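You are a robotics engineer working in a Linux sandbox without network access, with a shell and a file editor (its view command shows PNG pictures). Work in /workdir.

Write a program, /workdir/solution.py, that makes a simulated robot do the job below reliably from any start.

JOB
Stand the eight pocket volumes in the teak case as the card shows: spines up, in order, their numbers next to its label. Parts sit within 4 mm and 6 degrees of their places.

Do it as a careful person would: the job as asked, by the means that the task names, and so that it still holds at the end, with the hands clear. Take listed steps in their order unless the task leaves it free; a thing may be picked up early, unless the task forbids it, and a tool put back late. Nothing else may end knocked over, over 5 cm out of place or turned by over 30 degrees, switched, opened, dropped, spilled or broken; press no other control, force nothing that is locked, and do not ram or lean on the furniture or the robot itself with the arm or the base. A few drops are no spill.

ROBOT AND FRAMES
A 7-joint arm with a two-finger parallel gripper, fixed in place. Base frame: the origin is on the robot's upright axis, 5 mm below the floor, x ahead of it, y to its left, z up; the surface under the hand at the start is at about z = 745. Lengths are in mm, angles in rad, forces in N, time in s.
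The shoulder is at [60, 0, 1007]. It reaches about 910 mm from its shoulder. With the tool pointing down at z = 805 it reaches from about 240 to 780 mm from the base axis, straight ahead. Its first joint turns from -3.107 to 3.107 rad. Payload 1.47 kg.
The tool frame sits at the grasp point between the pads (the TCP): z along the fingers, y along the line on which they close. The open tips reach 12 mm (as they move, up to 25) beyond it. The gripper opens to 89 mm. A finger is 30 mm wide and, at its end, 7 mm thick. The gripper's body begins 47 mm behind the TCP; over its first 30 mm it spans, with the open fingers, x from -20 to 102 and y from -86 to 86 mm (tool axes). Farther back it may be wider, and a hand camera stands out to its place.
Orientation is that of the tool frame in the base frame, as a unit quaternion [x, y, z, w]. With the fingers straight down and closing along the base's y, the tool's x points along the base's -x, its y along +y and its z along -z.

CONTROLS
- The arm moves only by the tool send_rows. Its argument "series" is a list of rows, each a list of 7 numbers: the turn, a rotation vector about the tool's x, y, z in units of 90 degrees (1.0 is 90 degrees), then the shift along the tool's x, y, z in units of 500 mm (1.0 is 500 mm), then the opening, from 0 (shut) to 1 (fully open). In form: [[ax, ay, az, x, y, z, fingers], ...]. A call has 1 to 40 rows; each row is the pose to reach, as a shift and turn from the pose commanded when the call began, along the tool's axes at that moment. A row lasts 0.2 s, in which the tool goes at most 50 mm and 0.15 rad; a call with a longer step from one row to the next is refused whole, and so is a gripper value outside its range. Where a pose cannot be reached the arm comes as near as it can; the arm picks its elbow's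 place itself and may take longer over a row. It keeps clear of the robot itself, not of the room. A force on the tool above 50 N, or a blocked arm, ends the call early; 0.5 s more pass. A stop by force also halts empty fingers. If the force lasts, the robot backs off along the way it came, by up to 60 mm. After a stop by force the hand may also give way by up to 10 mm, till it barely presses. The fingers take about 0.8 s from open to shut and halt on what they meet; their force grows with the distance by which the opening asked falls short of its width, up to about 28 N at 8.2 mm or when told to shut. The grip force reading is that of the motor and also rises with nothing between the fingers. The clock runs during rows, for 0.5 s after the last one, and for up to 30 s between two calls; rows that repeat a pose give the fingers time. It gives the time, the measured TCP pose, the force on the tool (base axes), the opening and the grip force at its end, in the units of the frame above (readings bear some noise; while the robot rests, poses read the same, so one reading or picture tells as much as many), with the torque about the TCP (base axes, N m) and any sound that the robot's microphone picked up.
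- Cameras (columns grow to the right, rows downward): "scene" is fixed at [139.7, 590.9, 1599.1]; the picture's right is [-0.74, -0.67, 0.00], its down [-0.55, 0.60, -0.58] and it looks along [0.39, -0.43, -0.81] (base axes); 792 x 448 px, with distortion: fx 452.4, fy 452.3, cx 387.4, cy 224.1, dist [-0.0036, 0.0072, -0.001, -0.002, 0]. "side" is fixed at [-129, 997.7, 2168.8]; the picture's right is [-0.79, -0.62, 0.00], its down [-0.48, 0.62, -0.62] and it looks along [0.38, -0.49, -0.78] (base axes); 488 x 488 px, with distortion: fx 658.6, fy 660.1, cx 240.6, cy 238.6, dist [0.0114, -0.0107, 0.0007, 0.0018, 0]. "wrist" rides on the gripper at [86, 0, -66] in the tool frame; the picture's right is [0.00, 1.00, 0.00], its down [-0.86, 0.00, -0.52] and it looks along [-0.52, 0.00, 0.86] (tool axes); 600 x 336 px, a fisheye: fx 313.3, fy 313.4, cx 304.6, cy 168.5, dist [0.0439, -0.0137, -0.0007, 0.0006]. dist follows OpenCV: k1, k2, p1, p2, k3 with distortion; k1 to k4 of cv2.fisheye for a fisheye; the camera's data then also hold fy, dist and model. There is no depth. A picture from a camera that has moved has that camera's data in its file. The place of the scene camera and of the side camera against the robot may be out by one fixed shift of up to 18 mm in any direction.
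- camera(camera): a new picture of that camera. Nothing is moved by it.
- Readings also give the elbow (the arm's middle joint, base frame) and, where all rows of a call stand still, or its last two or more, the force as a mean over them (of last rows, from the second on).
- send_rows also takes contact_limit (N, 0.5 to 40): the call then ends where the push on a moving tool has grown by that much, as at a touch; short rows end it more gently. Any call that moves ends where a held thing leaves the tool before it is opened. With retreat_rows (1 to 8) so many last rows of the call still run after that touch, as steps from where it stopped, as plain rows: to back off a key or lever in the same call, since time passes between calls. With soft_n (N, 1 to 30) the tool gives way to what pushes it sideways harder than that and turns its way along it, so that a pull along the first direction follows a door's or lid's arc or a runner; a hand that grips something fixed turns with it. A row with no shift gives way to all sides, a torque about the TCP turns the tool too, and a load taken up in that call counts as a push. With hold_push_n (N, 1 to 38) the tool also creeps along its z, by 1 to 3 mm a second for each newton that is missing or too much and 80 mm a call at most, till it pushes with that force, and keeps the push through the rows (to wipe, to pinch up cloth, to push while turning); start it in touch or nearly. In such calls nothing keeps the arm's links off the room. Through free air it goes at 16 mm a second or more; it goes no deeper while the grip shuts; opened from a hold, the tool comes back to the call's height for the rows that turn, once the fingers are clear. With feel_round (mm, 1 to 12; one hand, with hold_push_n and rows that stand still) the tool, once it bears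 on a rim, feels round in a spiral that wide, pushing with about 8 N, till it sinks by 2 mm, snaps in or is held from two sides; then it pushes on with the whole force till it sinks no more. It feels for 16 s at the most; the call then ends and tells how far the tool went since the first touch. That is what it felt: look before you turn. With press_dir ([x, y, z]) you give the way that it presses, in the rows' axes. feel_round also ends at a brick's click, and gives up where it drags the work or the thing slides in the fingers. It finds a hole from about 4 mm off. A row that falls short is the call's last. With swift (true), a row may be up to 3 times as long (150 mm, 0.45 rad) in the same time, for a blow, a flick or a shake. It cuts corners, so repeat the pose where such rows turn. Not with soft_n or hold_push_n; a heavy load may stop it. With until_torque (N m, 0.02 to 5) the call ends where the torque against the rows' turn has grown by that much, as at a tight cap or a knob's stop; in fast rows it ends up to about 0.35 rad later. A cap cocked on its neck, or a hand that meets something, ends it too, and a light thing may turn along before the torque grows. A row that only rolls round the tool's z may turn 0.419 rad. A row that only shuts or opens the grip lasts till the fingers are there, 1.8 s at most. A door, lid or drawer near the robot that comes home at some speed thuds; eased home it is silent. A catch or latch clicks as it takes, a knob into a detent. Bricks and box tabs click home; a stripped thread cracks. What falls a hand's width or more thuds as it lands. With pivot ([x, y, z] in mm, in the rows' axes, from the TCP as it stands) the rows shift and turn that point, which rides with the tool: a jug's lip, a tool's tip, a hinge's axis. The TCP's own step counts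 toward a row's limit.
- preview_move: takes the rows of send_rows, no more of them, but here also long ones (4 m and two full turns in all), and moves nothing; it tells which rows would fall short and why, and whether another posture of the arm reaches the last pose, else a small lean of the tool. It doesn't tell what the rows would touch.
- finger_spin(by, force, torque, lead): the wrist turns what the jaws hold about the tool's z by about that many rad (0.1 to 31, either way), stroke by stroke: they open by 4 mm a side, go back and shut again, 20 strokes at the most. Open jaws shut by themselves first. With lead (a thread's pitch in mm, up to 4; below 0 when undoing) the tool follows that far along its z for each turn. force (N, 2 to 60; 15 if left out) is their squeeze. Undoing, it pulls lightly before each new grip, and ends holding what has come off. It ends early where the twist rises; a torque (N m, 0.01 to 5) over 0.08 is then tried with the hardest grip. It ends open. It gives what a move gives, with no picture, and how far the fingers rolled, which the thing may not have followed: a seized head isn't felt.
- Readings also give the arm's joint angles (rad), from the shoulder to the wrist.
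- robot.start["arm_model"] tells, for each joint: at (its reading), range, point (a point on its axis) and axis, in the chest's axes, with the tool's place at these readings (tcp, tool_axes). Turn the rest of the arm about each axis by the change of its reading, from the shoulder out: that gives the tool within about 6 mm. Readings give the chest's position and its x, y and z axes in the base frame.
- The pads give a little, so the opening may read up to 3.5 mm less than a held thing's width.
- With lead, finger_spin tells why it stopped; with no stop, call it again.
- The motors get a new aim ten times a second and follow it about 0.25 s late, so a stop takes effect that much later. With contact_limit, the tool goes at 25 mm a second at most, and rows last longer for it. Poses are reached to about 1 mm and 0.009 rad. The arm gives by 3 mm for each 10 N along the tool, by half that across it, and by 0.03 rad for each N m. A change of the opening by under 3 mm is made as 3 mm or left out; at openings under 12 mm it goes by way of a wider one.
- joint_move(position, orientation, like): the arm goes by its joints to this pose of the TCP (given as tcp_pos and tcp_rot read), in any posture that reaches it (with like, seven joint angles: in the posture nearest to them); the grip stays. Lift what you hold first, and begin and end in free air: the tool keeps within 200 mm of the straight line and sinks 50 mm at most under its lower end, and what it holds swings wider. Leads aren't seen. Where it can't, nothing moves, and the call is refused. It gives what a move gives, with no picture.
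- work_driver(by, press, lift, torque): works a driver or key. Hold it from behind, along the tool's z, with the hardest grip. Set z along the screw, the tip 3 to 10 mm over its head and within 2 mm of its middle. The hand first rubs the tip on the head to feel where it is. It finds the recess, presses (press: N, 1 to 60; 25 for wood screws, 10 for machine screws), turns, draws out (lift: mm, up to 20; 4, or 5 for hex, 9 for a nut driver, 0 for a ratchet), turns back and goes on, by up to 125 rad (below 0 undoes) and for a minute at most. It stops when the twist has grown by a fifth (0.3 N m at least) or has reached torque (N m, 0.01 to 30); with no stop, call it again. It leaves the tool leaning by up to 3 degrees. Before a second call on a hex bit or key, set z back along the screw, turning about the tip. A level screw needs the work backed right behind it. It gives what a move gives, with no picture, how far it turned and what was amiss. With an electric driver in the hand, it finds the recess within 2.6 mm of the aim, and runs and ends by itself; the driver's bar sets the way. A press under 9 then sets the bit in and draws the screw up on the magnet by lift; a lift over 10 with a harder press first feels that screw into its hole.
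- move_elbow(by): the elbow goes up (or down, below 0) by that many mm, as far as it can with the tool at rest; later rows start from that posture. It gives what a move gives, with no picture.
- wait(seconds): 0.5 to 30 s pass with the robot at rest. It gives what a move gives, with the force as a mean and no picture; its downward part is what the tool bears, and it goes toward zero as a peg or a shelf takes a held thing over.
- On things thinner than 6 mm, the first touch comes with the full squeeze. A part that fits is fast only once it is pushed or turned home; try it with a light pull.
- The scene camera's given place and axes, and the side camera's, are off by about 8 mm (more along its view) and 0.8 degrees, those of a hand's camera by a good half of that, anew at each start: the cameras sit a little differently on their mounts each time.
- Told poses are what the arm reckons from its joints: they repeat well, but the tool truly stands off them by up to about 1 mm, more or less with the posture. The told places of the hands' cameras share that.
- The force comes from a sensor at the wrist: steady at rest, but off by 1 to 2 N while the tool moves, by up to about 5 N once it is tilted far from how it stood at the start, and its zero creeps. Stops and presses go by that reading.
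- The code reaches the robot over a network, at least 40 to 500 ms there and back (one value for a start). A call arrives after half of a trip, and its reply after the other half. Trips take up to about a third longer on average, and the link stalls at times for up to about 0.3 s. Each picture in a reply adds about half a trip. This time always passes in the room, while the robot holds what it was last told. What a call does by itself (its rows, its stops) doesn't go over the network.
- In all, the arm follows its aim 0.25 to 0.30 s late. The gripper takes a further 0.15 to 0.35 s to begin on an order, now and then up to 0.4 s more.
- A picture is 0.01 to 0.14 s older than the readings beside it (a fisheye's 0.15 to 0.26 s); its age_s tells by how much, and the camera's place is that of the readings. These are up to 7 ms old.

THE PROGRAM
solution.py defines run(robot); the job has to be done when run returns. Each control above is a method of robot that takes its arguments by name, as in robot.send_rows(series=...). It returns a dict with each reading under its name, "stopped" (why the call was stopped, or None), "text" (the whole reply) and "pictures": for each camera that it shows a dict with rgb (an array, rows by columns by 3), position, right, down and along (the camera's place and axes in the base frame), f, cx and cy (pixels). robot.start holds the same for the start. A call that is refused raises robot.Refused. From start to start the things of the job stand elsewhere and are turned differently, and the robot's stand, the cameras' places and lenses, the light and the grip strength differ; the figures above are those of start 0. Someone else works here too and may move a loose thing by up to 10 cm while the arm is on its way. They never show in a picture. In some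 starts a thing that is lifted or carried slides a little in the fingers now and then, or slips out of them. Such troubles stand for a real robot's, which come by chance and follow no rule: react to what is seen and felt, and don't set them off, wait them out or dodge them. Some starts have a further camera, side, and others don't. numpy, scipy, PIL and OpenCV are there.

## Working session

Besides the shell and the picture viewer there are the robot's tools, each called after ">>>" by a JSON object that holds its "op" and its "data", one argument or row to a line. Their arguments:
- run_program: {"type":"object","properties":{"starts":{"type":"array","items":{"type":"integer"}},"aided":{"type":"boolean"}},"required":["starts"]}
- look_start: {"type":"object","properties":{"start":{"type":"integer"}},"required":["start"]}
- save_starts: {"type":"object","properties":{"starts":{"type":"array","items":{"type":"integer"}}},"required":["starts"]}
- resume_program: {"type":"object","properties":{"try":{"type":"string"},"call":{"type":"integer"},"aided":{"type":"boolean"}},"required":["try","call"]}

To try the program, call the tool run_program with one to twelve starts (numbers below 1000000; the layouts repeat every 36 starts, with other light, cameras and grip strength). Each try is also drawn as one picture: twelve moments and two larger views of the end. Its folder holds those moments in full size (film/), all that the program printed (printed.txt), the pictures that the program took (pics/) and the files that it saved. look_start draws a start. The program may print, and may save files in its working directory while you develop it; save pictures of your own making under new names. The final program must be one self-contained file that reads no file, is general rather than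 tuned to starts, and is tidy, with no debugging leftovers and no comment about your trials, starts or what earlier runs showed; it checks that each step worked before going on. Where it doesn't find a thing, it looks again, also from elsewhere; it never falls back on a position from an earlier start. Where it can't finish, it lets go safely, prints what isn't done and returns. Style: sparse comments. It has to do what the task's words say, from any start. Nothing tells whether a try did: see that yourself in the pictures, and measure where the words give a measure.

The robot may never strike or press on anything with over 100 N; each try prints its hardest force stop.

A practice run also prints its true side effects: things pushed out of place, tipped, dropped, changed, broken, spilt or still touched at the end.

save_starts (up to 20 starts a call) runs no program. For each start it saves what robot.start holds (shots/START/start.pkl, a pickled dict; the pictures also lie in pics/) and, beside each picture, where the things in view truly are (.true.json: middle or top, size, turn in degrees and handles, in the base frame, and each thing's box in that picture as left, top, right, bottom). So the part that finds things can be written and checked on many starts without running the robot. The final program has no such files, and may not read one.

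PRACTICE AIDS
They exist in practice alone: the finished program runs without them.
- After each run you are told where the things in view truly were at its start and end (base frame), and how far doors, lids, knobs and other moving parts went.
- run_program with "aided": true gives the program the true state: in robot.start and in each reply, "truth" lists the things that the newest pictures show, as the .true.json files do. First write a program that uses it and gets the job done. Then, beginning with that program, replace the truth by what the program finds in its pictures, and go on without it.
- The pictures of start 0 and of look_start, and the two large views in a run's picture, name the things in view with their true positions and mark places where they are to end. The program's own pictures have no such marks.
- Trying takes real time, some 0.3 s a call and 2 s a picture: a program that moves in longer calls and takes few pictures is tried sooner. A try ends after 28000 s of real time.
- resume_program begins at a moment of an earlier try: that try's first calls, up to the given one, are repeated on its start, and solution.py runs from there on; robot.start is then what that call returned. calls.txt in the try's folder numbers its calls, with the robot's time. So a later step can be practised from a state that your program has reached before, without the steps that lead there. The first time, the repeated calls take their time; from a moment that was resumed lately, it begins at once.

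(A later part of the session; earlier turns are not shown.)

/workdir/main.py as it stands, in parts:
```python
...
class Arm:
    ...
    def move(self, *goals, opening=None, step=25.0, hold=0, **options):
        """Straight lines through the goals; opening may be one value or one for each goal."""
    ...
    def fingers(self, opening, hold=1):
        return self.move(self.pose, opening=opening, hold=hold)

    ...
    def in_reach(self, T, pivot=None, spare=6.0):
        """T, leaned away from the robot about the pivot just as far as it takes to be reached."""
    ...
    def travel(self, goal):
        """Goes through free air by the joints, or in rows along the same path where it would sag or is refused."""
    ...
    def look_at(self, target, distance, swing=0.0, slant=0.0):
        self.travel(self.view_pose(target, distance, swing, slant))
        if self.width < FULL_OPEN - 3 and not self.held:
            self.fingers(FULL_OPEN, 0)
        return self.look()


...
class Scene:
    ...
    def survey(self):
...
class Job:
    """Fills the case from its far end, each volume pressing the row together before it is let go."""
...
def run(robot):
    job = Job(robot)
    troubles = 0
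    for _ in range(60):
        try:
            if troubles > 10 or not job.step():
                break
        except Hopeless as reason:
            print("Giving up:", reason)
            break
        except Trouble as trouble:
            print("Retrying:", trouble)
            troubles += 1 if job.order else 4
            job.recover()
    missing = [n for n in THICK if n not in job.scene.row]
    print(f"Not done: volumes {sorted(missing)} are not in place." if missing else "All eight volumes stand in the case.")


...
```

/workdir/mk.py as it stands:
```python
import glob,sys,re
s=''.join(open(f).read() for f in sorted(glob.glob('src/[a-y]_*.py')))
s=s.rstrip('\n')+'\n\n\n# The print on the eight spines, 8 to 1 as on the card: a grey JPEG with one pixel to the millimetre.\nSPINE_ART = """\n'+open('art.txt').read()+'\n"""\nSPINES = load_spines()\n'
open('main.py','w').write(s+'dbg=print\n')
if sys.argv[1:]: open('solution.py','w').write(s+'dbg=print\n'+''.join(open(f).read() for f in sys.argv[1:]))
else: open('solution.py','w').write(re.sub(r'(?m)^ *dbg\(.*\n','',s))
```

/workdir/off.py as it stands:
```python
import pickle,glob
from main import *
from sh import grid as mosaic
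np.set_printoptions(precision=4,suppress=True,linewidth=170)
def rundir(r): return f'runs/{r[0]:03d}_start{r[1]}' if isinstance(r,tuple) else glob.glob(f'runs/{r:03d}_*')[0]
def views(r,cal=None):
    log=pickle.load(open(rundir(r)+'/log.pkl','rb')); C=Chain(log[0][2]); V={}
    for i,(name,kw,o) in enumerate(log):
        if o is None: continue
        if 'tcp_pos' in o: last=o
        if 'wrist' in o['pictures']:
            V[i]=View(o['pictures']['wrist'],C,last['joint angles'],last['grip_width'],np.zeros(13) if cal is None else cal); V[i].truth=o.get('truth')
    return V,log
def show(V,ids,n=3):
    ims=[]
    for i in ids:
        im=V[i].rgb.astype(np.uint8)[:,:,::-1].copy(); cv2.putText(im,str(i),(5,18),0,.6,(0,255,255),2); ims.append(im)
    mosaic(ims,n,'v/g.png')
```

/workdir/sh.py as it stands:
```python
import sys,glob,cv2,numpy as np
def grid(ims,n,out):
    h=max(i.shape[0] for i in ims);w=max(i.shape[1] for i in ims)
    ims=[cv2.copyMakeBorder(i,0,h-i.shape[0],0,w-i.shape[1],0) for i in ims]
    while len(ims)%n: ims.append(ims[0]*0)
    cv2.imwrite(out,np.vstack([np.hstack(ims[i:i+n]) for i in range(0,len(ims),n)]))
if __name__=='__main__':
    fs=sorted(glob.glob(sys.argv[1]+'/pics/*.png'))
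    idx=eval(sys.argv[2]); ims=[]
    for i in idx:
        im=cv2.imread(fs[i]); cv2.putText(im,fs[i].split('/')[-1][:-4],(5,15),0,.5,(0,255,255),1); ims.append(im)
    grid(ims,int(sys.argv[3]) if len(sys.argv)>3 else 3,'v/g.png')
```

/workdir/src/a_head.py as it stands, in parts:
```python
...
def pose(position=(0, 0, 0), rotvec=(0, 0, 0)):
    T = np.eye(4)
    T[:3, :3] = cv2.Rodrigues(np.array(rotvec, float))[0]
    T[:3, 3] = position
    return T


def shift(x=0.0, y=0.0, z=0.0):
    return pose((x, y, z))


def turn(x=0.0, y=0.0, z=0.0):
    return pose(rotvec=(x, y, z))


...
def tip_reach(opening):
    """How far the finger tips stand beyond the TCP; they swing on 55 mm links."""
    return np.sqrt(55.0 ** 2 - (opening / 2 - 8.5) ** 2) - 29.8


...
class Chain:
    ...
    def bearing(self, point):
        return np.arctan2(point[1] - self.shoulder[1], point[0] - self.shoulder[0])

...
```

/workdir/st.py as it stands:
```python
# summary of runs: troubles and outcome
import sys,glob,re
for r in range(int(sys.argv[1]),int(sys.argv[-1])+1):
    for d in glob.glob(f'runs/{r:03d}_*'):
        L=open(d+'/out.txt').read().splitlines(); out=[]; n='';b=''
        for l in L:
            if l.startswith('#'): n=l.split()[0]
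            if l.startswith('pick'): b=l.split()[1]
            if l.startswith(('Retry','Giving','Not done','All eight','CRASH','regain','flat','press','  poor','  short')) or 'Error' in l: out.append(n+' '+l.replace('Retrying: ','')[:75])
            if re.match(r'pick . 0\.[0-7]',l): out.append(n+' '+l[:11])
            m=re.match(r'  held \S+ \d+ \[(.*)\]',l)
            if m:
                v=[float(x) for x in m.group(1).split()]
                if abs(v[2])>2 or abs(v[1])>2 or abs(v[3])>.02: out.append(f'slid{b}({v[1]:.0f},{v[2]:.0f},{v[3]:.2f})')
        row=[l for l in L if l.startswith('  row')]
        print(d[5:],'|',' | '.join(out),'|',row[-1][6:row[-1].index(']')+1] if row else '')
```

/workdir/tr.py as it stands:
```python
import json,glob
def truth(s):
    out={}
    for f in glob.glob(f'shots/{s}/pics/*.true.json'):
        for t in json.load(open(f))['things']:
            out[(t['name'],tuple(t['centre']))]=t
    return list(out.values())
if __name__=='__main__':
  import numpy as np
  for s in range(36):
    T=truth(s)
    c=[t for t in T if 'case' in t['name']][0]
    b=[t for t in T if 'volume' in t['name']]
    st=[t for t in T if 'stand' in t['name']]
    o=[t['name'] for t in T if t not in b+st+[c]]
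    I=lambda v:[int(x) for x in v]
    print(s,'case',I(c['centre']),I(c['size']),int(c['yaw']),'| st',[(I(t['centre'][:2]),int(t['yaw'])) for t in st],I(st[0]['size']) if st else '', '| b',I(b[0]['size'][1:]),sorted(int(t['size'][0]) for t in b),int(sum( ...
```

>>> {"op": "run_program", "data": {
  "starts": [6,13,14,15,18,20,21,22,24,25]
}}

```text
start 6: the program ran to its end; ended at 365 s after 167 calls; force stops 0; side effects: none; picture: runs/013_start6/film.png
truly, at the start (base frame, mm): teak book case middle [330.0, 566.0, 785.0], turned 140.0 degrees; pocket volume middle [-7.0, 574.0, 796.0], turned 149.0 degrees; pocket volume middle [110.0, 717.0, 806.0], turned 131.0 degrees; pocket volume middle [145.0, 676.0, 806.0], turned -49.0 degrees; pocket volume middle [180.0, 635.0, 806.0], turned -49.0 degrees; pocket volume middle [381.0, 377.0, 806.0], turned -31.0 degrees; pocket volume middle [428.0, 349.0, 806.0], turned 149.0 degrees; pocket volume middle [474.0, 322.0, 806.0], turned -31.0 degrees; pocket volume middle [520.0, 294.0, 806.0], turned -31.0 degrees; sorting stand middle [127.0, 696.0, 764.0], turned -49.0 degrees
truly, at the end (base frame, mm): teak book case middle [330.0, 566.0, 785.0], turned 141.0 degrees; pocket volume middle [303.0, 588.0, 808.0], turned 141.0 degrees; pocket volume middle [373.0, 532.0, 808.0], turned 141.0 degrees; pocket volume middle [268.0, 616.0, 808.0], turned 141.0 degrees; pocket volume middle [354.0, 545.0, 808.0], turned 141.0 degrees; pocket volume middle [338.0, 560.0, 808.0], turned 141.0 degrees; pocket volume middle [286.0, 603.0, 808.0], turned 141.0 degrees; pocket volume middle [391.0, 516.0, 808.0], turned 140.0 degrees; pocket volume middle [322.0, 573.0, 808.0], turned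 141.0 degrees; picture card middle [534.0, 683.0, 877.0], turned -37.0 degrees; sorting stand middle [451.0, 336.0, 764.0], turned -31.0 degrees; sorting stand middle [127.0, 696.0, 764.0], turned -49.0 degrees

start 13: the program ran to its end; ended at 406 s after 164 calls; force stops 0; side effects: none; picture: runs/013_start13/film.png
truly, at the start (base frame, mm): teak book case middle [383.0, 429.0, 780.0], turned 49.0 degrees; pocket volume middle [82.0, 693.0, 791.0], turned 2.0 degrees; pocket volume middle [218.0, 645.0, 802.0], turned 155.0 degrees; pocket volume middle [267.0, 622.0, 801.0], turned -25.0 degrees; pocket volume middle [316.0, 600.0, 801.0], turned -25.0 degrees; pocket volume middle [579.0, 369.0, 802.0], turned -75.0 degrees; pocket volume middle [594.0, 317.0, 802.0], turned 105.0 degrees; pocket volume middle [608.0, 265.0, 801.0], turned -75.0 degrees; pocket volume middle [622.0, 213.0, 801.0], turned -75.0 degrees
truly, at the end (base frame, mm): teak book case middle [383.0, 429.0, 780.0], turned 49.0 degrees; pocket volume middle [406.0, 456.0, 803.0], turned 49.0 degrees; pocket volume middle [347.0, 388.0, 804.0], turned 49.0 degrees; pocket volume middle [435.0, 489.0, 803.0], turned 49.0 degrees; pocket volume middle [363.0, 405.0, 803.0], turned 49.0 degrees; pocket volume middle [378.0, 421.0, 804.0], turned 49.0 degrees; pocket volume middle [421.0, 473.0, 804.0], turned 49.0 degrees; pocket volume middle [332.0, 370.0, 803.0], turned 49.0 degrees; pocket volume middle [391.0, 437.0, 804.0], turned 49.0 degrees; sorting stand middle [242.0, 633.0, 759.0], turned -25.0 degrees; sorting stand middle [601.0, 291.0, 759.0], turned -75.0 degrees

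start 14: the program ran to its end; ended at 430 s after 189 calls; force stops 0; side effects: none; picture: runs/013_start14/film.png
truly, at the start (base frame, mm): teak book case middle [437.0, 307.0, 774.0], turned -66.0 degrees; pocket volume middle [258.0, 653.0, 786.0], turned -18.0 degrees; pocket volume middle [364.0, 579.0, 796.0], turned 115.0 degrees; pocket volume middle [387.0, 530.0, 796.0], turned -65.0 degrees; pocket volume middle [410.0, 481.0, 796.0], turned -65.0 degrees; pocket volume middle [575.0, 146.0, 796.0], turned -93.0 degrees; pocket volume middle [572.0, 92.0, 796.0], turned 87.0 degrees; pocket volume middle [569.0, 38.0, 796.0], turned -93.0 degrees; pocket volume middle [566.0, -16.0, 796.0], turned -93.0 degrees; sorting stand middle [571.0, 65.0, 753.0], turned -93.0 degrees
truly, at the end (base frame, mm): teak book case middle [437.0, 308.0, 774.0], turned -66.0 degrees; pocket volume middle [450.0, 279.0, 798.0], turned -66.0 degrees; pocket volume middle [414.0, 361.0, 798.0], turned -66.0 degrees; pocket volume middle [469.0, 236.0, 798.0], turned -66.0 degrees; pocket volume middle [423.0, 340.0, 798.0], turned -66.0 degrees; pocket volume middle [432.0, 320.0, 798.0], turned -66.0 degrees; pocket volume middle [460.0, 258.0, 798.0], turned -66.0 degrees; pocket volume middle [405.0, 381.0, 798.0], turned -66.0 degrees; pocket volume middle [441.0, 301.0, 798.0], turned -66.0 degrees; picture card middle [738.0, 338.0, 867.0], turned -75.0 degrees; sorting stand middle [571.0, 65.0, 753.0], turned -93.0 degrees; sorting stand middle [376.0, 554.0, 753.0], turned -65.0 degrees

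start 15: the program ran to its end; ended at 409 s after 168 calls; force stops 0; side effects: none; picture: runs/013_start15/film.png
truly, at the start (base frame, mm): teak book case middle [386.0, 417.0, 784.0], turned 0.0 degrees; pocket volume middle [164.0, 682.0, 806.0], turned -60.0 degrees; pocket volume middle [191.0, 635.0, 806.0], turned 120.0 degrees; pocket volume middle [218.0, 588.0, 806.0], turned -60.0 degrees; pocket volume middle [245.0, 541.0, 806.0], turned -60.0 degrees; pocket volume middle [427.0, 207.0, 806.0], turned -44.0 degrees; pocket volume middle [465.0, 169.0, 806.0], turned 136.0 degrees; pocket volume middle [504.0, 132.0, 806.0], turned -44.0 degrees; pocket volume middle [543.0, 94.0, 806.0], turned -44.0 degrees; sorting stand middle [485.0, 151.0, 763.0], turned -44.0 degrees
truly, at the end (base frame, mm): teak book case middle [386.0, 417.0, 784.0], turned 0.0 degrees; pocket volume middle [421.0, 417.0, 808.0], turned 0.0 degrees; pocket volume middle [332.0, 417.0, 808.0], turned 0.0 degrees; pocket volume middle [466.0, 417.0, 808.0], turned 0.0 degrees; pocket volume middle [355.0, 419.0, 808.0], turned 0.0 degrees; pocket volume middle [377.0, 418.0, 808.0], turned 0.0 degrees; pocket volume middle [444.0, 417.0, 808.0], turned 0.0 degrees; pocket volume middle [309.0, 417.0, 808.0], turned 0.0 degrees; pocket volume middle [397.0, 417.0, 808.0], turned 0.0 degrees; sorting stand middle [204.0, 611.0, 763.0], turned -60.0 degrees; picture card middle [580.0, 610.0, 877.0], turned -49.0 degrees; sorting stand middle [485.0, 151.0, 763.0], turned -44.0 degrees

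start 18: the program ran to its end; ended at 376 s after 166 calls; force stops 0; side effects: none; picture: runs/013_start18/film.png
truly, at the start (base frame, mm): teak book case middle [379.0, 399.0, 786.0], turned -51.0 degrees; pocket volume middle [60.0, 565.0, 808.0], turned -58.0 degrees; pocket volume middle [89.0, 519.0, 808.0], turned 122.0 degrees; pocket volume middle [118.0, 474.0, 808.0], turned -58.0 degrees; pocket volume middle [147.0, 428.0, 808.0], turned -58.0 degrees; pocket volume middle [477.0, 255.0, 808.0], turned -39.0 degrees; pocket volume middle [519.0, 221.0, 808.0], turned 141.0 degrees; pocket volume middle [561.0, 188.0, 808.0], turned -39.0 degrees; pocket volume middle [603.0, 154.0, 808.0], turned -39.0 degrees; sorting stand middle [104.0, 497.0, 765.0], turned -58.0 degrees
truly, at the end (base frame, mm): teak book case middle [379.0, 399.0, 786.0], turned -51.0 degrees; pocket volume middle [398.0, 374.0, 810.0], turned -51.0 degrees; pocket volume middle [342.0, 445.0, 810.0], turned -51.0 degrees; pocket volume middle [428.0, 340.0, 810.0], turned -51.0 degrees; pocket volume middle [356.0, 426.0, 810.0], turned -51.0 degrees; pocket volume middle [370.0, 409.0, 810.0], turned -51.0 degrees; pocket volume middle [413.0, 357.0, 810.0], turned -51.0 degrees; pocket volume middle [328.0, 461.0, 810.0], turned -51.0 degrees; pocket volume middle [383.0, 393.0, 810.0], turned -51.0 degrees; picture card middle [621.0, 491.0, 879.0], turned -47.0 degrees; sorting stand middle [540.0, 205.0, 765.0], turned -39.0 degrees; sorting stand middle [104.0, 497.0, 765.0], turned -58.0 degrees

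start 20: the program ran to its end; ended at 402 s after 166 calls; force stops 0; side effects: none; picture: runs/013_start20/film.png
truly, at the start (base frame, mm): teak book case middle [322.0, 507.0, 773.0], turned -32.0 degrees; pocket volume middle [38.0, 693.0, 795.0], turned -67.0 degrees; pocket volume middle [59.0, 643.0, 795.0], turned 113.0 degrees; pocket volume middle [80.0, 594.0, 795.0], turned -67.0 degrees; pocket volume middle [101.0, 544.0, 795.0], turned -67.0 degrees; pocket volume middle [355.0, 302.0, 795.0], turned -37.0 degrees; pocket volume middle [398.0, 269.0, 795.0], turned 143.0 degrees; pocket volume middle [441.0, 237.0, 795.0], turned -37.0 degrees; pocket volume middle [483.0, 204.0, 795.0], turned -37.0 degrees; sorting stand middle [419.0, 253.0, 752.0], turned -37.0 degrees; sorting stand middle [69.0, 619.0, 752.0], turned -67.0 degrees; picture card middle [608.0, 644.0, 866.0], turned -35.0 degrees
truly, at the end (base frame, mm): teak book case middle [322.0, 507.0, 773.0], turned -32.0 degrees; pocket volume middle [349.0, 490.0, 797.0], turned -32.0 degrees; pocket volume middle [273.0, 538.0, 797.0], turned -32.0 degrees; pocket volume middle [388.0, 466.0, 797.0], turned -32.0 degrees; pocket volume middle [293.0, 526.0, 797.0], turned -32.0 degrees; pocket volume middle [312.0, 515.0, 797.0], turned -32.0 degrees; pocket volume middle [368.0, 478.0, 797.0], turned -32.0 degrees; pocket volume middle [254.0, 549.0, 797.0], turned -32.0 degrees; pocket volume middle [329.0, 503.0, 797.0], turned -32.0 degrees; picture card middle [608.0, 644.0, 866.0], turned -35.0 degrees; sorting stand middle [419.0, 253.0, 752.0], turned -37.0 degrees; sorting stand middle [69.0, 619.0, 752.0], turned -67.0 degrees

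start 21: the program ran to its end; ended at 441 s after 195 calls; force stops 0; side effects: none; picture: runs/013_start21/film.png
truly, at the start (base frame, mm): teak book case middle [441.0, 157.0, 773.0], turned -180.0 degrees; pocket volume middle [353.0, 545.0, 784.0], turned -101.0 degrees; pocket volume middle [441.0, 431.0, 794.0], turned 91.0 degrees; pocket volume middle [442.0, 377.0, 794.0], turned -89.0 degrees; pocket volume middle [443.0, 323.0, 794.0], turned -89.0 degrees; pocket volume middle [402.0, -24.0, 794.0], turned -68.0 degrees; pocket volume middle [422.0, -74.0, 794.0], turned 112.0 degrees; pocket volume middle [442.0, -125.0, 794.0], turned -68.0 degrees; pocket volume middle [462.0, -175.0, 794.0], turned -68.0 degrees; sorting stand middle [442.0, 404.0, 752.0], turned -89.0 degrees
truly, at the end (base frame, mm): teak book case middle [441.0, 157.0, 773.0], turned -180.0 degrees; pocket volume middle [410.0, 157.0, 796.0], turned -180.0 degrees; pocket volume middle [499.0, 157.0, 796.0], turned -180.0 degrees; pocket volume middle [363.0, 156.0, 796.0], turned -180.0 degrees; pocket volume middle [476.0, 157.0, 796.0], turned -180.0 degrees; pocket volume middle [454.0, 157.0, 796.0], turned -180.0 degrees; pocket volume middle [387.0, 157.0, 796.0], turned -180.0 degrees; pocket volume middle [521.0, 158.0, 796.0], turned -180.0 degrees; pocket volume middle [434.0, 156.0, 796.0], turned -180.0 degrees; sorting stand middle [432.0, -99.0, 752.0], turned -68.0 degrees; sorting stand middle [442.0, 404.0, 752.0], turned -89.0 degrees; picture card middle [738.0, 221.0, 865.0], turned -83.0 degrees

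start 22: the program ran to its end; ended at 450 s after 184 calls; force stops 0; side effects: none; picture: runs/013_start22/film.png
truly, at the start (base frame, mm): teak book case middle [418.0, 70.0, 782.0], turned -175.0 degrees; pocket volume middle [418.0, 385.0, 804.0], turned -59.0 degrees; pocket volume middle [446.0, 339.0, 804.0], turned 121.0 degrees; pocket volume middle [474.0, 293.0, 804.0], turned -59.0 degrees; pocket volume middle [502.0, 247.0, 804.0], turned -59.0 degrees; pocket volume middle [353.0, -93.0, 804.0], turned -82.0 degrees; pocket volume middle [360.0, -146.0, 804.0], turned 98.0 degrees; pocket volume middle [367.0, -200.0, 804.0], turned -82.0 degrees; pocket volume middle [374.0, -253.0, 804.0], turned -82.0 degrees; sorting stand middle [364.0, -173.0, 761.0], turned -82.0 degrees; sorting stand middle [460.0, 316.0, 761.0], turned -59.0 degrees; picture card middle [707.0, -60.0, 875.0], turned -91.0 degrees
truly, at the end (base frame, mm): teak book case middle [419.0, 69.0, 782.0], turned -175.0 degrees; pocket volume middle [388.0, 66.0, 806.0], turned -175.0 degrees; pocket volume middle [477.0, 74.0, 806.0], turned -175.0 degrees; pocket volume middle [341.0, 61.0, 806.0], turned -175.0 degrees; pocket volume middle [454.0, 71.0, 806.0], turned -175.0 degrees; pocket volume middle [432.0, 69.0, 806.0], turned -175.0 degrees; pocket volume middle [365.0, 64.0, 806.0], turned -175.0 degrees; pocket volume middle [499.0, 76.0, 806.0], turned -175.0 degrees; pocket volume middle [411.0, 68.0, 806.0], turned -175.0 degrees; sorting stand middle [364.0, -173.0, 761.0], turned -82.0 degrees; sorting stand middle [460.0, 316.0, 761.0], turned -59.0 degrees; picture card middle [707.0, -60.0, 875.0], turned -91.0 degrees

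start 24: the program ran to its end; ended at 385 s after 166 calls; force stops 0; side effects: none; picture: runs/013_start24/film.png
truly, at the start (base frame, mm): teak book case middle [287.0, 476.0, 787.0], turned -140.0 degrees; pocket volume middle [41.0, 682.0, 809.0], turned -34.0 degrees; pocket volume middle [86.0, 652.0, 809.0], turned 146.0 degrees; pocket volume middle [131.0, 622.0, 809.0], turned -34.0 degrees; pocket volume middle [176.0, 592.0, 809.0], turned -34.0 degrees; pocket volume middle [419.0, 359.0, 809.0], turned -55.0 degrees; pocket volume middle [450.0, 315.0, 809.0], turned 125.0 degrees; pocket volume middle [481.0, 270.0, 809.0], turned -55.0 degrees; pocket volume middle [512.0, 226.0, 809.0], turned -55.0 degrees; sorting stand middle [465.0, 292.0, 766.0], turned -55.0 degrees; picture card middle [474.0, 655.0, 880.0], turned -36.0 degrees
truly, at the end (base frame, mm): teak book case middle [287.0, 476.0, 787.0], turned -140.0 degrees; pocket volume middle [262.0, 456.0, 811.0], turned -140.0 degrees; pocket volume middle [331.0, 513.0, 811.0], turned -140.0 degrees; pocket volume middle [226.0, 426.0, 811.0], turned -140.0 degrees; pocket volume middle [314.0, 498.0, 811.0], turned -140.0 degrees; pocket volume middle [297.0, 484.0, 811.0], turned -140.0 degrees; pocket volume middle [245.0, 441.0, 811.0], turned -140.0 degrees; pocket volume middle [348.0, 528.0, 811.0], turned -140.0 degrees; pocket volume middle [280.0, 472.0, 811.0], turned -140.0 degrees; sorting stand middle [465.0, 292.0, 766.0], turned -55.0 degrees; sorting stand middle [109.0, 637.0, 766.0], turned -34.0 degrees; picture card middle [474.0, 655.0, 880.0], turned -36.0 degrees

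start 25: the program ran to its end; ended at 413 s after 176 calls; force stops 0; side effects: none; picture: runs/013_start25/film.png
truly, at the start (base frame, mm): teak book case middle [425.0, 76.0, 776.0], turned -93.0 degrees; pocket volume middle [457.0, 506.0, 787.0], turned 117.0 degrees; pocket volume middle [543.0, 375.0, 798.0], turned 64.0 degrees; pocket volume middle [520.0, 326.0, 797.0], turned -116.0 degrees; pocket volume middle [496.0, 277.0, 797.0], turned -116.0 degrees; pocket volume middle [482.0, -82.0, 798.0], turned -95.0 degrees; pocket volume middle [477.0, -136.0, 798.0], turned 85.0 degrees; pocket volume middle [472.0, -190.0, 797.0], turned -95.0 degrees; pocket volume middle [467.0, -244.0, 797.0], turned -95.0 degrees; sorting stand middle [531.0, 350.0, 755.0], turned -116.0 degrees
truly, at the end (base frame, mm): teak book case middle [425.0, 76.0, 776.0], turned -93.0 degrees; pocket volume middle [423.0, 45.0, 799.0], turned -93.0 degrees; pocket volume middle [428.0, 134.0, 800.0], turned -93.0 degrees; pocket volume middle [420.0, -1.0, 799.0], turned -93.0 degrees; pocket volume middle [427.0, 111.0, 799.0], turned -93.0 degrees; pocket volume middle [426.0, 89.0, 800.0], turned -93.0 degrees; pocket volume middle [421.0, 22.0, 800.0], turned -93.0 degrees; pocket volume middle [430.0, 156.0, 799.0], turned -93.0 degrees; pocket volume middle [424.0, 69.0, 800.0], turned -93.0 degrees; sorting stand middle [474.0, -163.0, 755.0], turned -95.0 degrees; picture card middle [797.0, 117.0, 869.0], turned -83.0 degrees; sorting stand middle [531.0, 350.0, 755.0], turned -116.0 degrees
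```

```bash
cd /workdir && python3 st.py 13 | sed 's/ volumes stand in the case.//'; grep -h '^label' runs/013*/out.txt | cut -c1-11 | tr '\n' ' '
```

```text
013_start15 | slid1(-0,-6,0.00) | slid2(0,-7,0.00) | #125   short 3.5 | slid8(-0,-5,-0.01) | #168 All eight | [-0.0, -0.4, -0.1, -0.0, 0.3, 0.2, 0.1, -0.7]
013_start22 | #184 All eight | [0.4, 0.3, 0.1, -0.0, 0.1, 0.1, 0.0, 2.3]
013_start14 | slid8(0,-2,-0.00) | #91 volume 5 did not come up | slid4(-1,-4,0.00) | slid2(-0,-3,0.00) | #189 All eight | [-0.2, -0.2, 0.2, 0.0, 0.3, 0.2, 0.2, 2.8]
013_start21 | slid8(-0,-5,0.00) | #154 volume 2 did not come up | #195 All eight | [0.2, -0.2, -0.0, -0.7, -0.1, -0.1, -0.2, 1.6]
013_start20 | #166 All eight | [-0.3, -0.4, 0.2, -0.1, 0.2, 0.0, -0.0, 1.3]
013_start24 | slid4(0,-13,-0.01) | slid3(-0,-6,-0.01) | #166 All eight | [1.2, 0.3, 0.6, 0.4, 0.4, 0.4, 0.4, 2.5]
013_start18 | slid7(0,-4,0.00) | #166 All eight | [-1.1, 0.1, 0.3, 0.0, 0.2, 0.1, 0.0, 0.7]
013_start6 | #167 All eight | [0.1, 0.1, 0.3, 0.3, 0.2, 0.3, 0.1, -2.0]
013_start25 | slid8(-0,-8,-0.01) | slid7(1,-4,0.00) | #57   short 3.5 | slid3(0,-5,-0.00) | #176 All eight | [-0.1, -0.1, 0.2, -0.2, 0.3, 0.1, 0.2, 1.6]
013_start13 | #164 All eight | [-0.1, -0.4, -0.1, -0.2, 0.1, 0.0, 0.0, -1.6]
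label 1.079 label -0.97 label 1.006 label -0.96 label -0.89 label -1.75 label -0.88 label -0.75 label -0.98 label 0.618 
```

>>> {"op": "save_starts", "data": {
  "starts": [47,83,119,55,91]
}}

```text
shots/47: start.pkl, pics/000_scene.true.json, pics/000_wrist.true.json, pics/000_side.true.json
shots/83: start.pkl, pics/000_scene.true.json, pics/000_wrist.true.json, pics/000_side.true.json
shots/119: start.pkl, pics/000_scene.true.json, pics/000_wrist.true.json, pics/000_side.true.json
shots/55: start.pkl, pics/000_scene.true.json, pics/000_wrist.true.json, pics/000_side.true.json
shots/91: start.pkl, pics/000_scene.true.json, pics/000_wrist.true.json, pics/000_side.true.json
```

```bash
cd /workdir && cp -r src src_bak2 && python3 -c "
from tr import truth
for s in (11,47,83,119,19,55,91):
  for t in truth(s):
    if 'volume' in t['name'] and (t['tilt']>1) or s==11 and 'volume' not in t['name']: print(s,{k:v for k,v in t.items() if k not in('box',)})
"; python3 -c "
import cv2
from sh import grid
grid([cv2.imread('/workdir/shots/11/pics/'+f) for f in sorted(__import__('os').listdir('/workdir/shots/11/pics')) if f.endswith('png') and 'wrist' not in f],2,'/workdir/v/g.png')"
```

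```text
11 {'name': 'teak book case', 'centre': [313.0, 411.0, 781.0], 'size': [207.0, 177.0, 80.0], 'yaw': 63.0, 'tilt': 0, 'foot_top_z': [741.0, 821.0]}
11 {'name': 'pocket volume', 'centre': [30.0, 749.0, 754.0], 'size': [26.0, 150.0, 103.0], 'yaw': 143.0, 'tilt': 90, 'foot_top_z': [741.0, 767.0]}
11 {'name': 'sorting stand', 'centre': [152.0, 596.0, 760.0], 'size': [205.0, 130.0, 38.0], 'yaw': -52.0, 'tilt': 0, 'foot_top_z': [741.0, 779.0]}
47 {'name': 'pocket volume', 'centre': [30.0, 749.0, 754.0], 'size': [26.0, 150.0, 103.0], 'yaw': 143.0, 'tilt': 90, 'foot_top_z': [741.0, 767.0]}
83 {'name': 'pocket volume', 'centre': [30.0, 749.0, 754.0], 'size': [26.0, 150.0, 103.0], 'yaw': 143.0, 'tilt': 90, 'foot_top_z': [741.0, 767.0]}
119 {'name': 'pocket volume', 'centre': [30.0, 749.0, 754.0], 'size': [26.0, 150.0, 103.0], 'yaw': 143.0, 'tilt': 90, 'foot_top_z': [741.0, 767.0]}
19 {'name': 'pocket volume', 'centre': [344.0, 552.0, 800.0], 'size': [26.0, 150.0, 103.0], 'yaw': -172.0, 'tilt': 5, 'foot_top_z': [743.0, 858.0]}
55 {'name': 'pocket volume', 'centre': [344.0, 552.0, 800.0], 'size': [26.0, 150.0, 103.0], 'yaw': -172.0, 'tilt': 5, 'foot_top_z': [743.0, 858.0]}
91 {'name': 'pocket volume', 'centre': [344.0, 552.0, 800.0], 'size': [26.0, 150.0, 103.0], 'yaw': -172.0, 'tilt': 5, 'foot_top_z': [743.0, 858.0]}
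```

View /workdir/v/g.png

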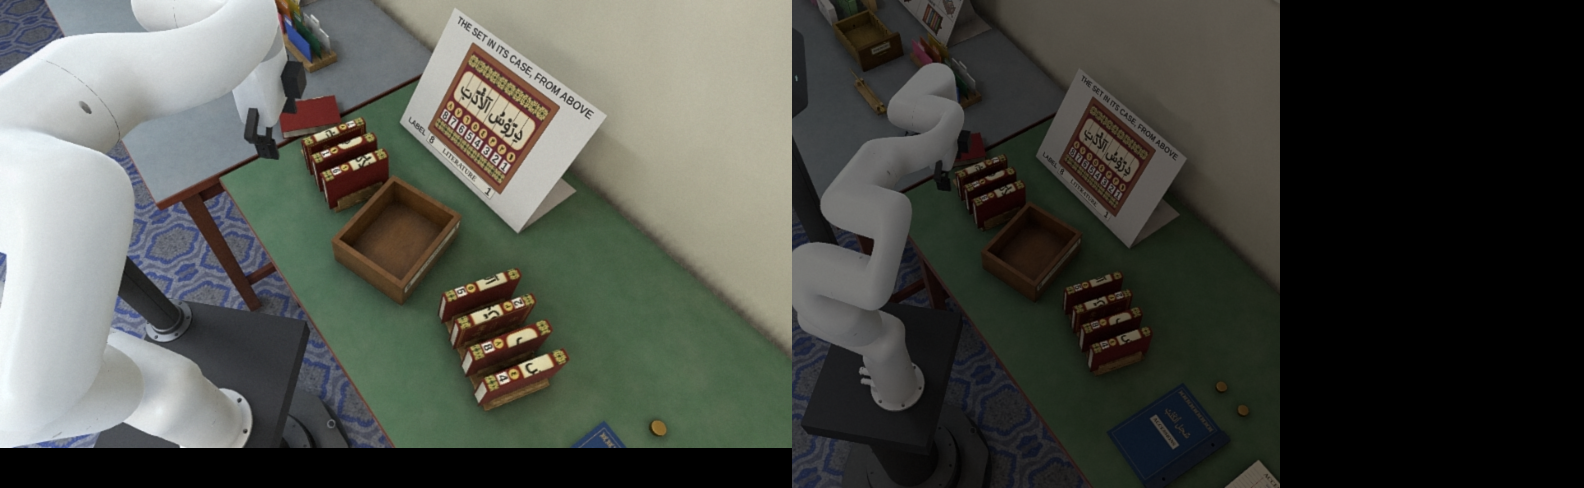

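```bash
cd /workdir && cat > x1.py <<'EOF'
def _run(robot):
    job=Job(robot); arm,scene=job.arm,job.scene
    scene.survey()
    c=np.array([30,749,767.])
    for d,sw,sl in ((260,0,0.3),(220,-1.2,0.5),(220,1.2,0.5),(200,0,0.0),(200,-2.2,0.6)):
        arm.look_at(c,d,sw,sl)
    # friction: press on the cover and drag
    b=arm.chain.bearing(c)
    def tool(p): return arm.in_reach(pose(p)@turn(z=b)@turn(x=np.pi)@shift(z=-tip_reach(0)),np.array(p),12)
    T=tool(c)
    arm.travel(arm.in_reach(shift(z=150)@T)); arm.fingers(0)
    arm.move(shift(z=20)@T,step=10)
    arm.move(shift(z=-5)@T,step=3,contact_limit=3)
    P=arm.pose
    arm.move(shift(z=-3)@P,hold=3)
    for k in range(1,7): arm.move(shift(z=-3)@P@shift(y=k*1.5),hold=3)
    arm.move(shift(z=100)@P)
EOF
python3 mk.py dbg.py x1.py
```

```text
(no output)
```

>>> {"op": "run_program", "data": {
  "starts": [11],
  "aided": true
}}

```text
start 11: the program ran to its end; ended at 73 s after 25 calls; force stops 0; side effects: none; picture: runs/015_start11/film.png
truly, at the start (base frame, mm): teak book case middle [313.0, 411.0, 781.0], turned 63.0 degrees; pocket volume middle [30.0, 749.0, 754.0], turned 143.0 degrees; pocket volume middle [135.0, 618.0, 802.0], turned 128.0 degrees; pocket volume middle [168.0, 575.0, 802.0], turned -52.0 degrees; pocket volume middle [201.0, 532.0, 802.0], turned -52.0 degrees; pocket volume middle [486.0, 295.0, 802.0], turned -60.0 degrees; pocket volume middle [513.0, 248.0, 802.0], turned 120.0 degrees; pocket volume middle [540.0, 202.0, 802.0], turned -60.0 degrees; pocket volume middle [566.0, 155.0, 802.0], turned -60.0 degrees; sorting stand middle [152.0, 596.0, 760.0], turned -52.0 degrees
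truly, at the end (base frame, mm): teak book case middle [313.0, 411.0, 781.0], turned 63.0 degrees; pocket volume middle [30.0, 749.0, 754.0], turned 143.0 degrees; pocket volume middle [135.0, 618.0, 802.0], turned 128.0 degrees; pocket volume middle [168.0, 575.0, 802.0], turned -52.0 degrees; pocket volume middle [201.0, 532.0, 802.0], turned -52.0 degrees; pocket volume middle [486.0, 295.0, 802.0], turned -60.0 degrees; pocket volume middle [513.0, 248.0, 802.0], turned 120.0 degrees; pocket volume middle [540.0, 202.0, 802.0], turned -60.0 degrees; pocket volume middle [566.0, 155.0, 802.0], turned -60.0 degrees
```

```bash
cd /workdir && tail -n 32 runs/014*/out.txt | cut -c1-120; python3 -c "
from off import *
V,log=views(14); show(V,list(V)[-5:-1],2)"
```

```text
tail: cannot open 'runs/014*/out.txt' for reading: No such file or directory
Traceback (most recent call last):
  File "<string>", line 3, in <module>
    V,log=views(14); show(V,list(V)[-5:-1],2)
          ~~~~~^^^^
  File "/workdir/off.py", line 7, in views
    log=pickle.load(open(rundir(r)+'/log.pkl','rb')); C=Chain(log[0][2]); V={}
                         ~~~~~~^^^
  File "/workdir/off.py", line 5, in rundir
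    def rundir(r): return f'runs/{r[0]:03d}_start{r[1]}' if isinstance(r,tuple) else glob.glob(f'runs/{r:03d}_*')[0]
                                                                                     ~~~~~~~~~~~~~~~~~~~~~~~~~~~~^^^
IndexError: list index out of range
```

View /workdir/v/g.png

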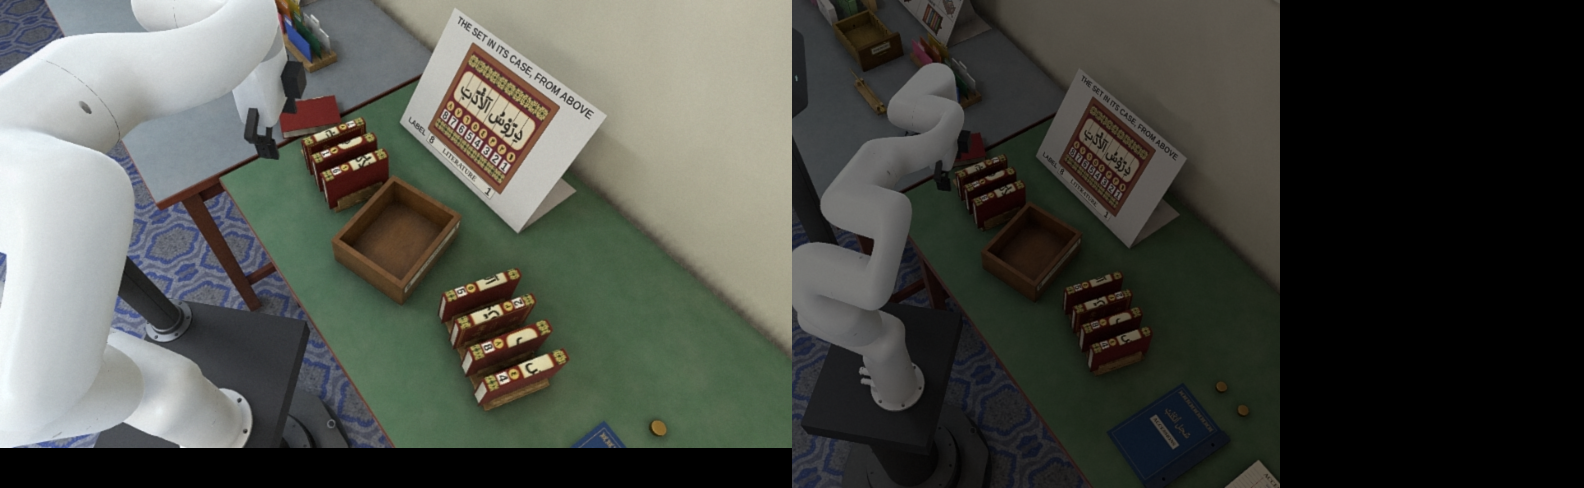

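```bash
cd /workdir && ls && cat runs/015_start11/out.txt | tail -30 && cat x1.py && wc -l src/*
```

```text
M22.pkl
art.txt
art_new.txt
art_old.txt
base.py
cal0.py
cal1.py
cal2.py
cal22.pkl
cal3.py
cal4.py
cam.py
dbg.py
e1.py
e2.py
e3.py
e4.py
e5.py
e6.py
e7.py
ed.py
kin.py
m0.npy
main.py
mk.py
mont.py
off.py
pics
q1.py
q2.py
q3.py
q4.py
rp.py
runs
sh.py
shots
solution.py
src
src_bak1
src_bak2
st.py
start0
t2.py
t3.py
t4.py
t5.py
tpl.pkl
tpl.py
tpl2.py
tplS.pkl
tr.py
v
x1.py
   and 0 None
#20 join t55.1 [-3.0,335.3,1114.7] F[-0.3,0.4,-0.3] T[-0.04,0.0,-0.02] g89.0/0.0 
#21 camera
seen [1, 6]
   and 0 (array([311., 414., 810.]), 53)
#22 join t61.0 [366.3,149.9,1113.0] F[-0.3,0.1,0.2] T[-0.05,0.0,-0.03] g89.0/0.1 
#23 camera
seen [2, 5, 4, 8, 6, 1]
   and 0 (array([312., 413., 809.]), 57)
#24 joint_move REFUSED it found no way there; nothing moved
#25 send t72.8 [-250.6,450.0,1116.6] F[0.3,0.3,0.1] T[-0.05,0.05,0.02] g89.0/0.0  out of reach, approached as far as the arm can=row 24 (row 24: the arm would meet the robot's body; short by 8.0 mm and 0.017 rad)
CRASH , in run
    _run(spy)
    ~~~~^^^^^
  File "solution.py", line 1261, in _run
    scene.survey()
    ~~~~~~~~~~~~^^
  File "solution.py", line 731, in survey
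    for view in self.sweep():
                ~~~~~~~~~~^^
  File "solution.py", line 725, in sweep
    yield self.arm.look_at(self.spot(swing, radius), 380)
          ~~~~~~~~~~~~~~~~^^^^^^^^^^^^^^^^^^^^^^^^^^^^^^^
  File "solution.py", line 649, in look_at
    self.travel(self.view_pose(target, distance, swing, slant))
    ~~~~~~~~~~~^^^^^^^^^^^^^^^^^^^^^^^^^^^^^^^^^^^^^^^^^^^^^^^^
  File "solution.py", line 633, in travel
    raise Trouble(f"stopped on the way ({self.reply['stopped']})")
<run_path>.Trouble: stopped on the way (None)

def _run(robot):
    job=Job(robot); arm,scene=job.arm,job.scene
    scene.survey()
    c=np.array([30,749,767.])
    for d,sw,sl in ((260,0,0.3),(220,-1.2,0.5),(220,1.2,0.5),(200,0,0.0),(200,-2.2,0.6)):
        arm.look_at(c,d,sw,sl)
    # friction: press on the cover and drag
    b=arm.chain.bearing(c)
    def tool(p): return arm.in_reach(pose(p)@turn(z=b)@turn(x=np.pi)@shift(z=-tip_reach(0)),np.array(p),12)
    T=tool(c)
    arm.travel(arm.in_reach(shift(z=150)@T)); arm.fingers(0)
    arm.move(shift(z=20)@T,step=10)
    arm.move(shift(z=-5)@T,step=3,contact_limit=3)
    P=arm.pose
    arm.move(shift(z=-3)@P,hold=3)
    for k in range(1,7): arm.move(shift(z=-3)@P@shift(y=k*1.5),hold=3)
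    arm.move(shift(z=100)@P)
  186 src/a_head.py
  353 src/b_vision.py
  114 src/c_arm.py
  495 src/d_job.py
 1148 total
```

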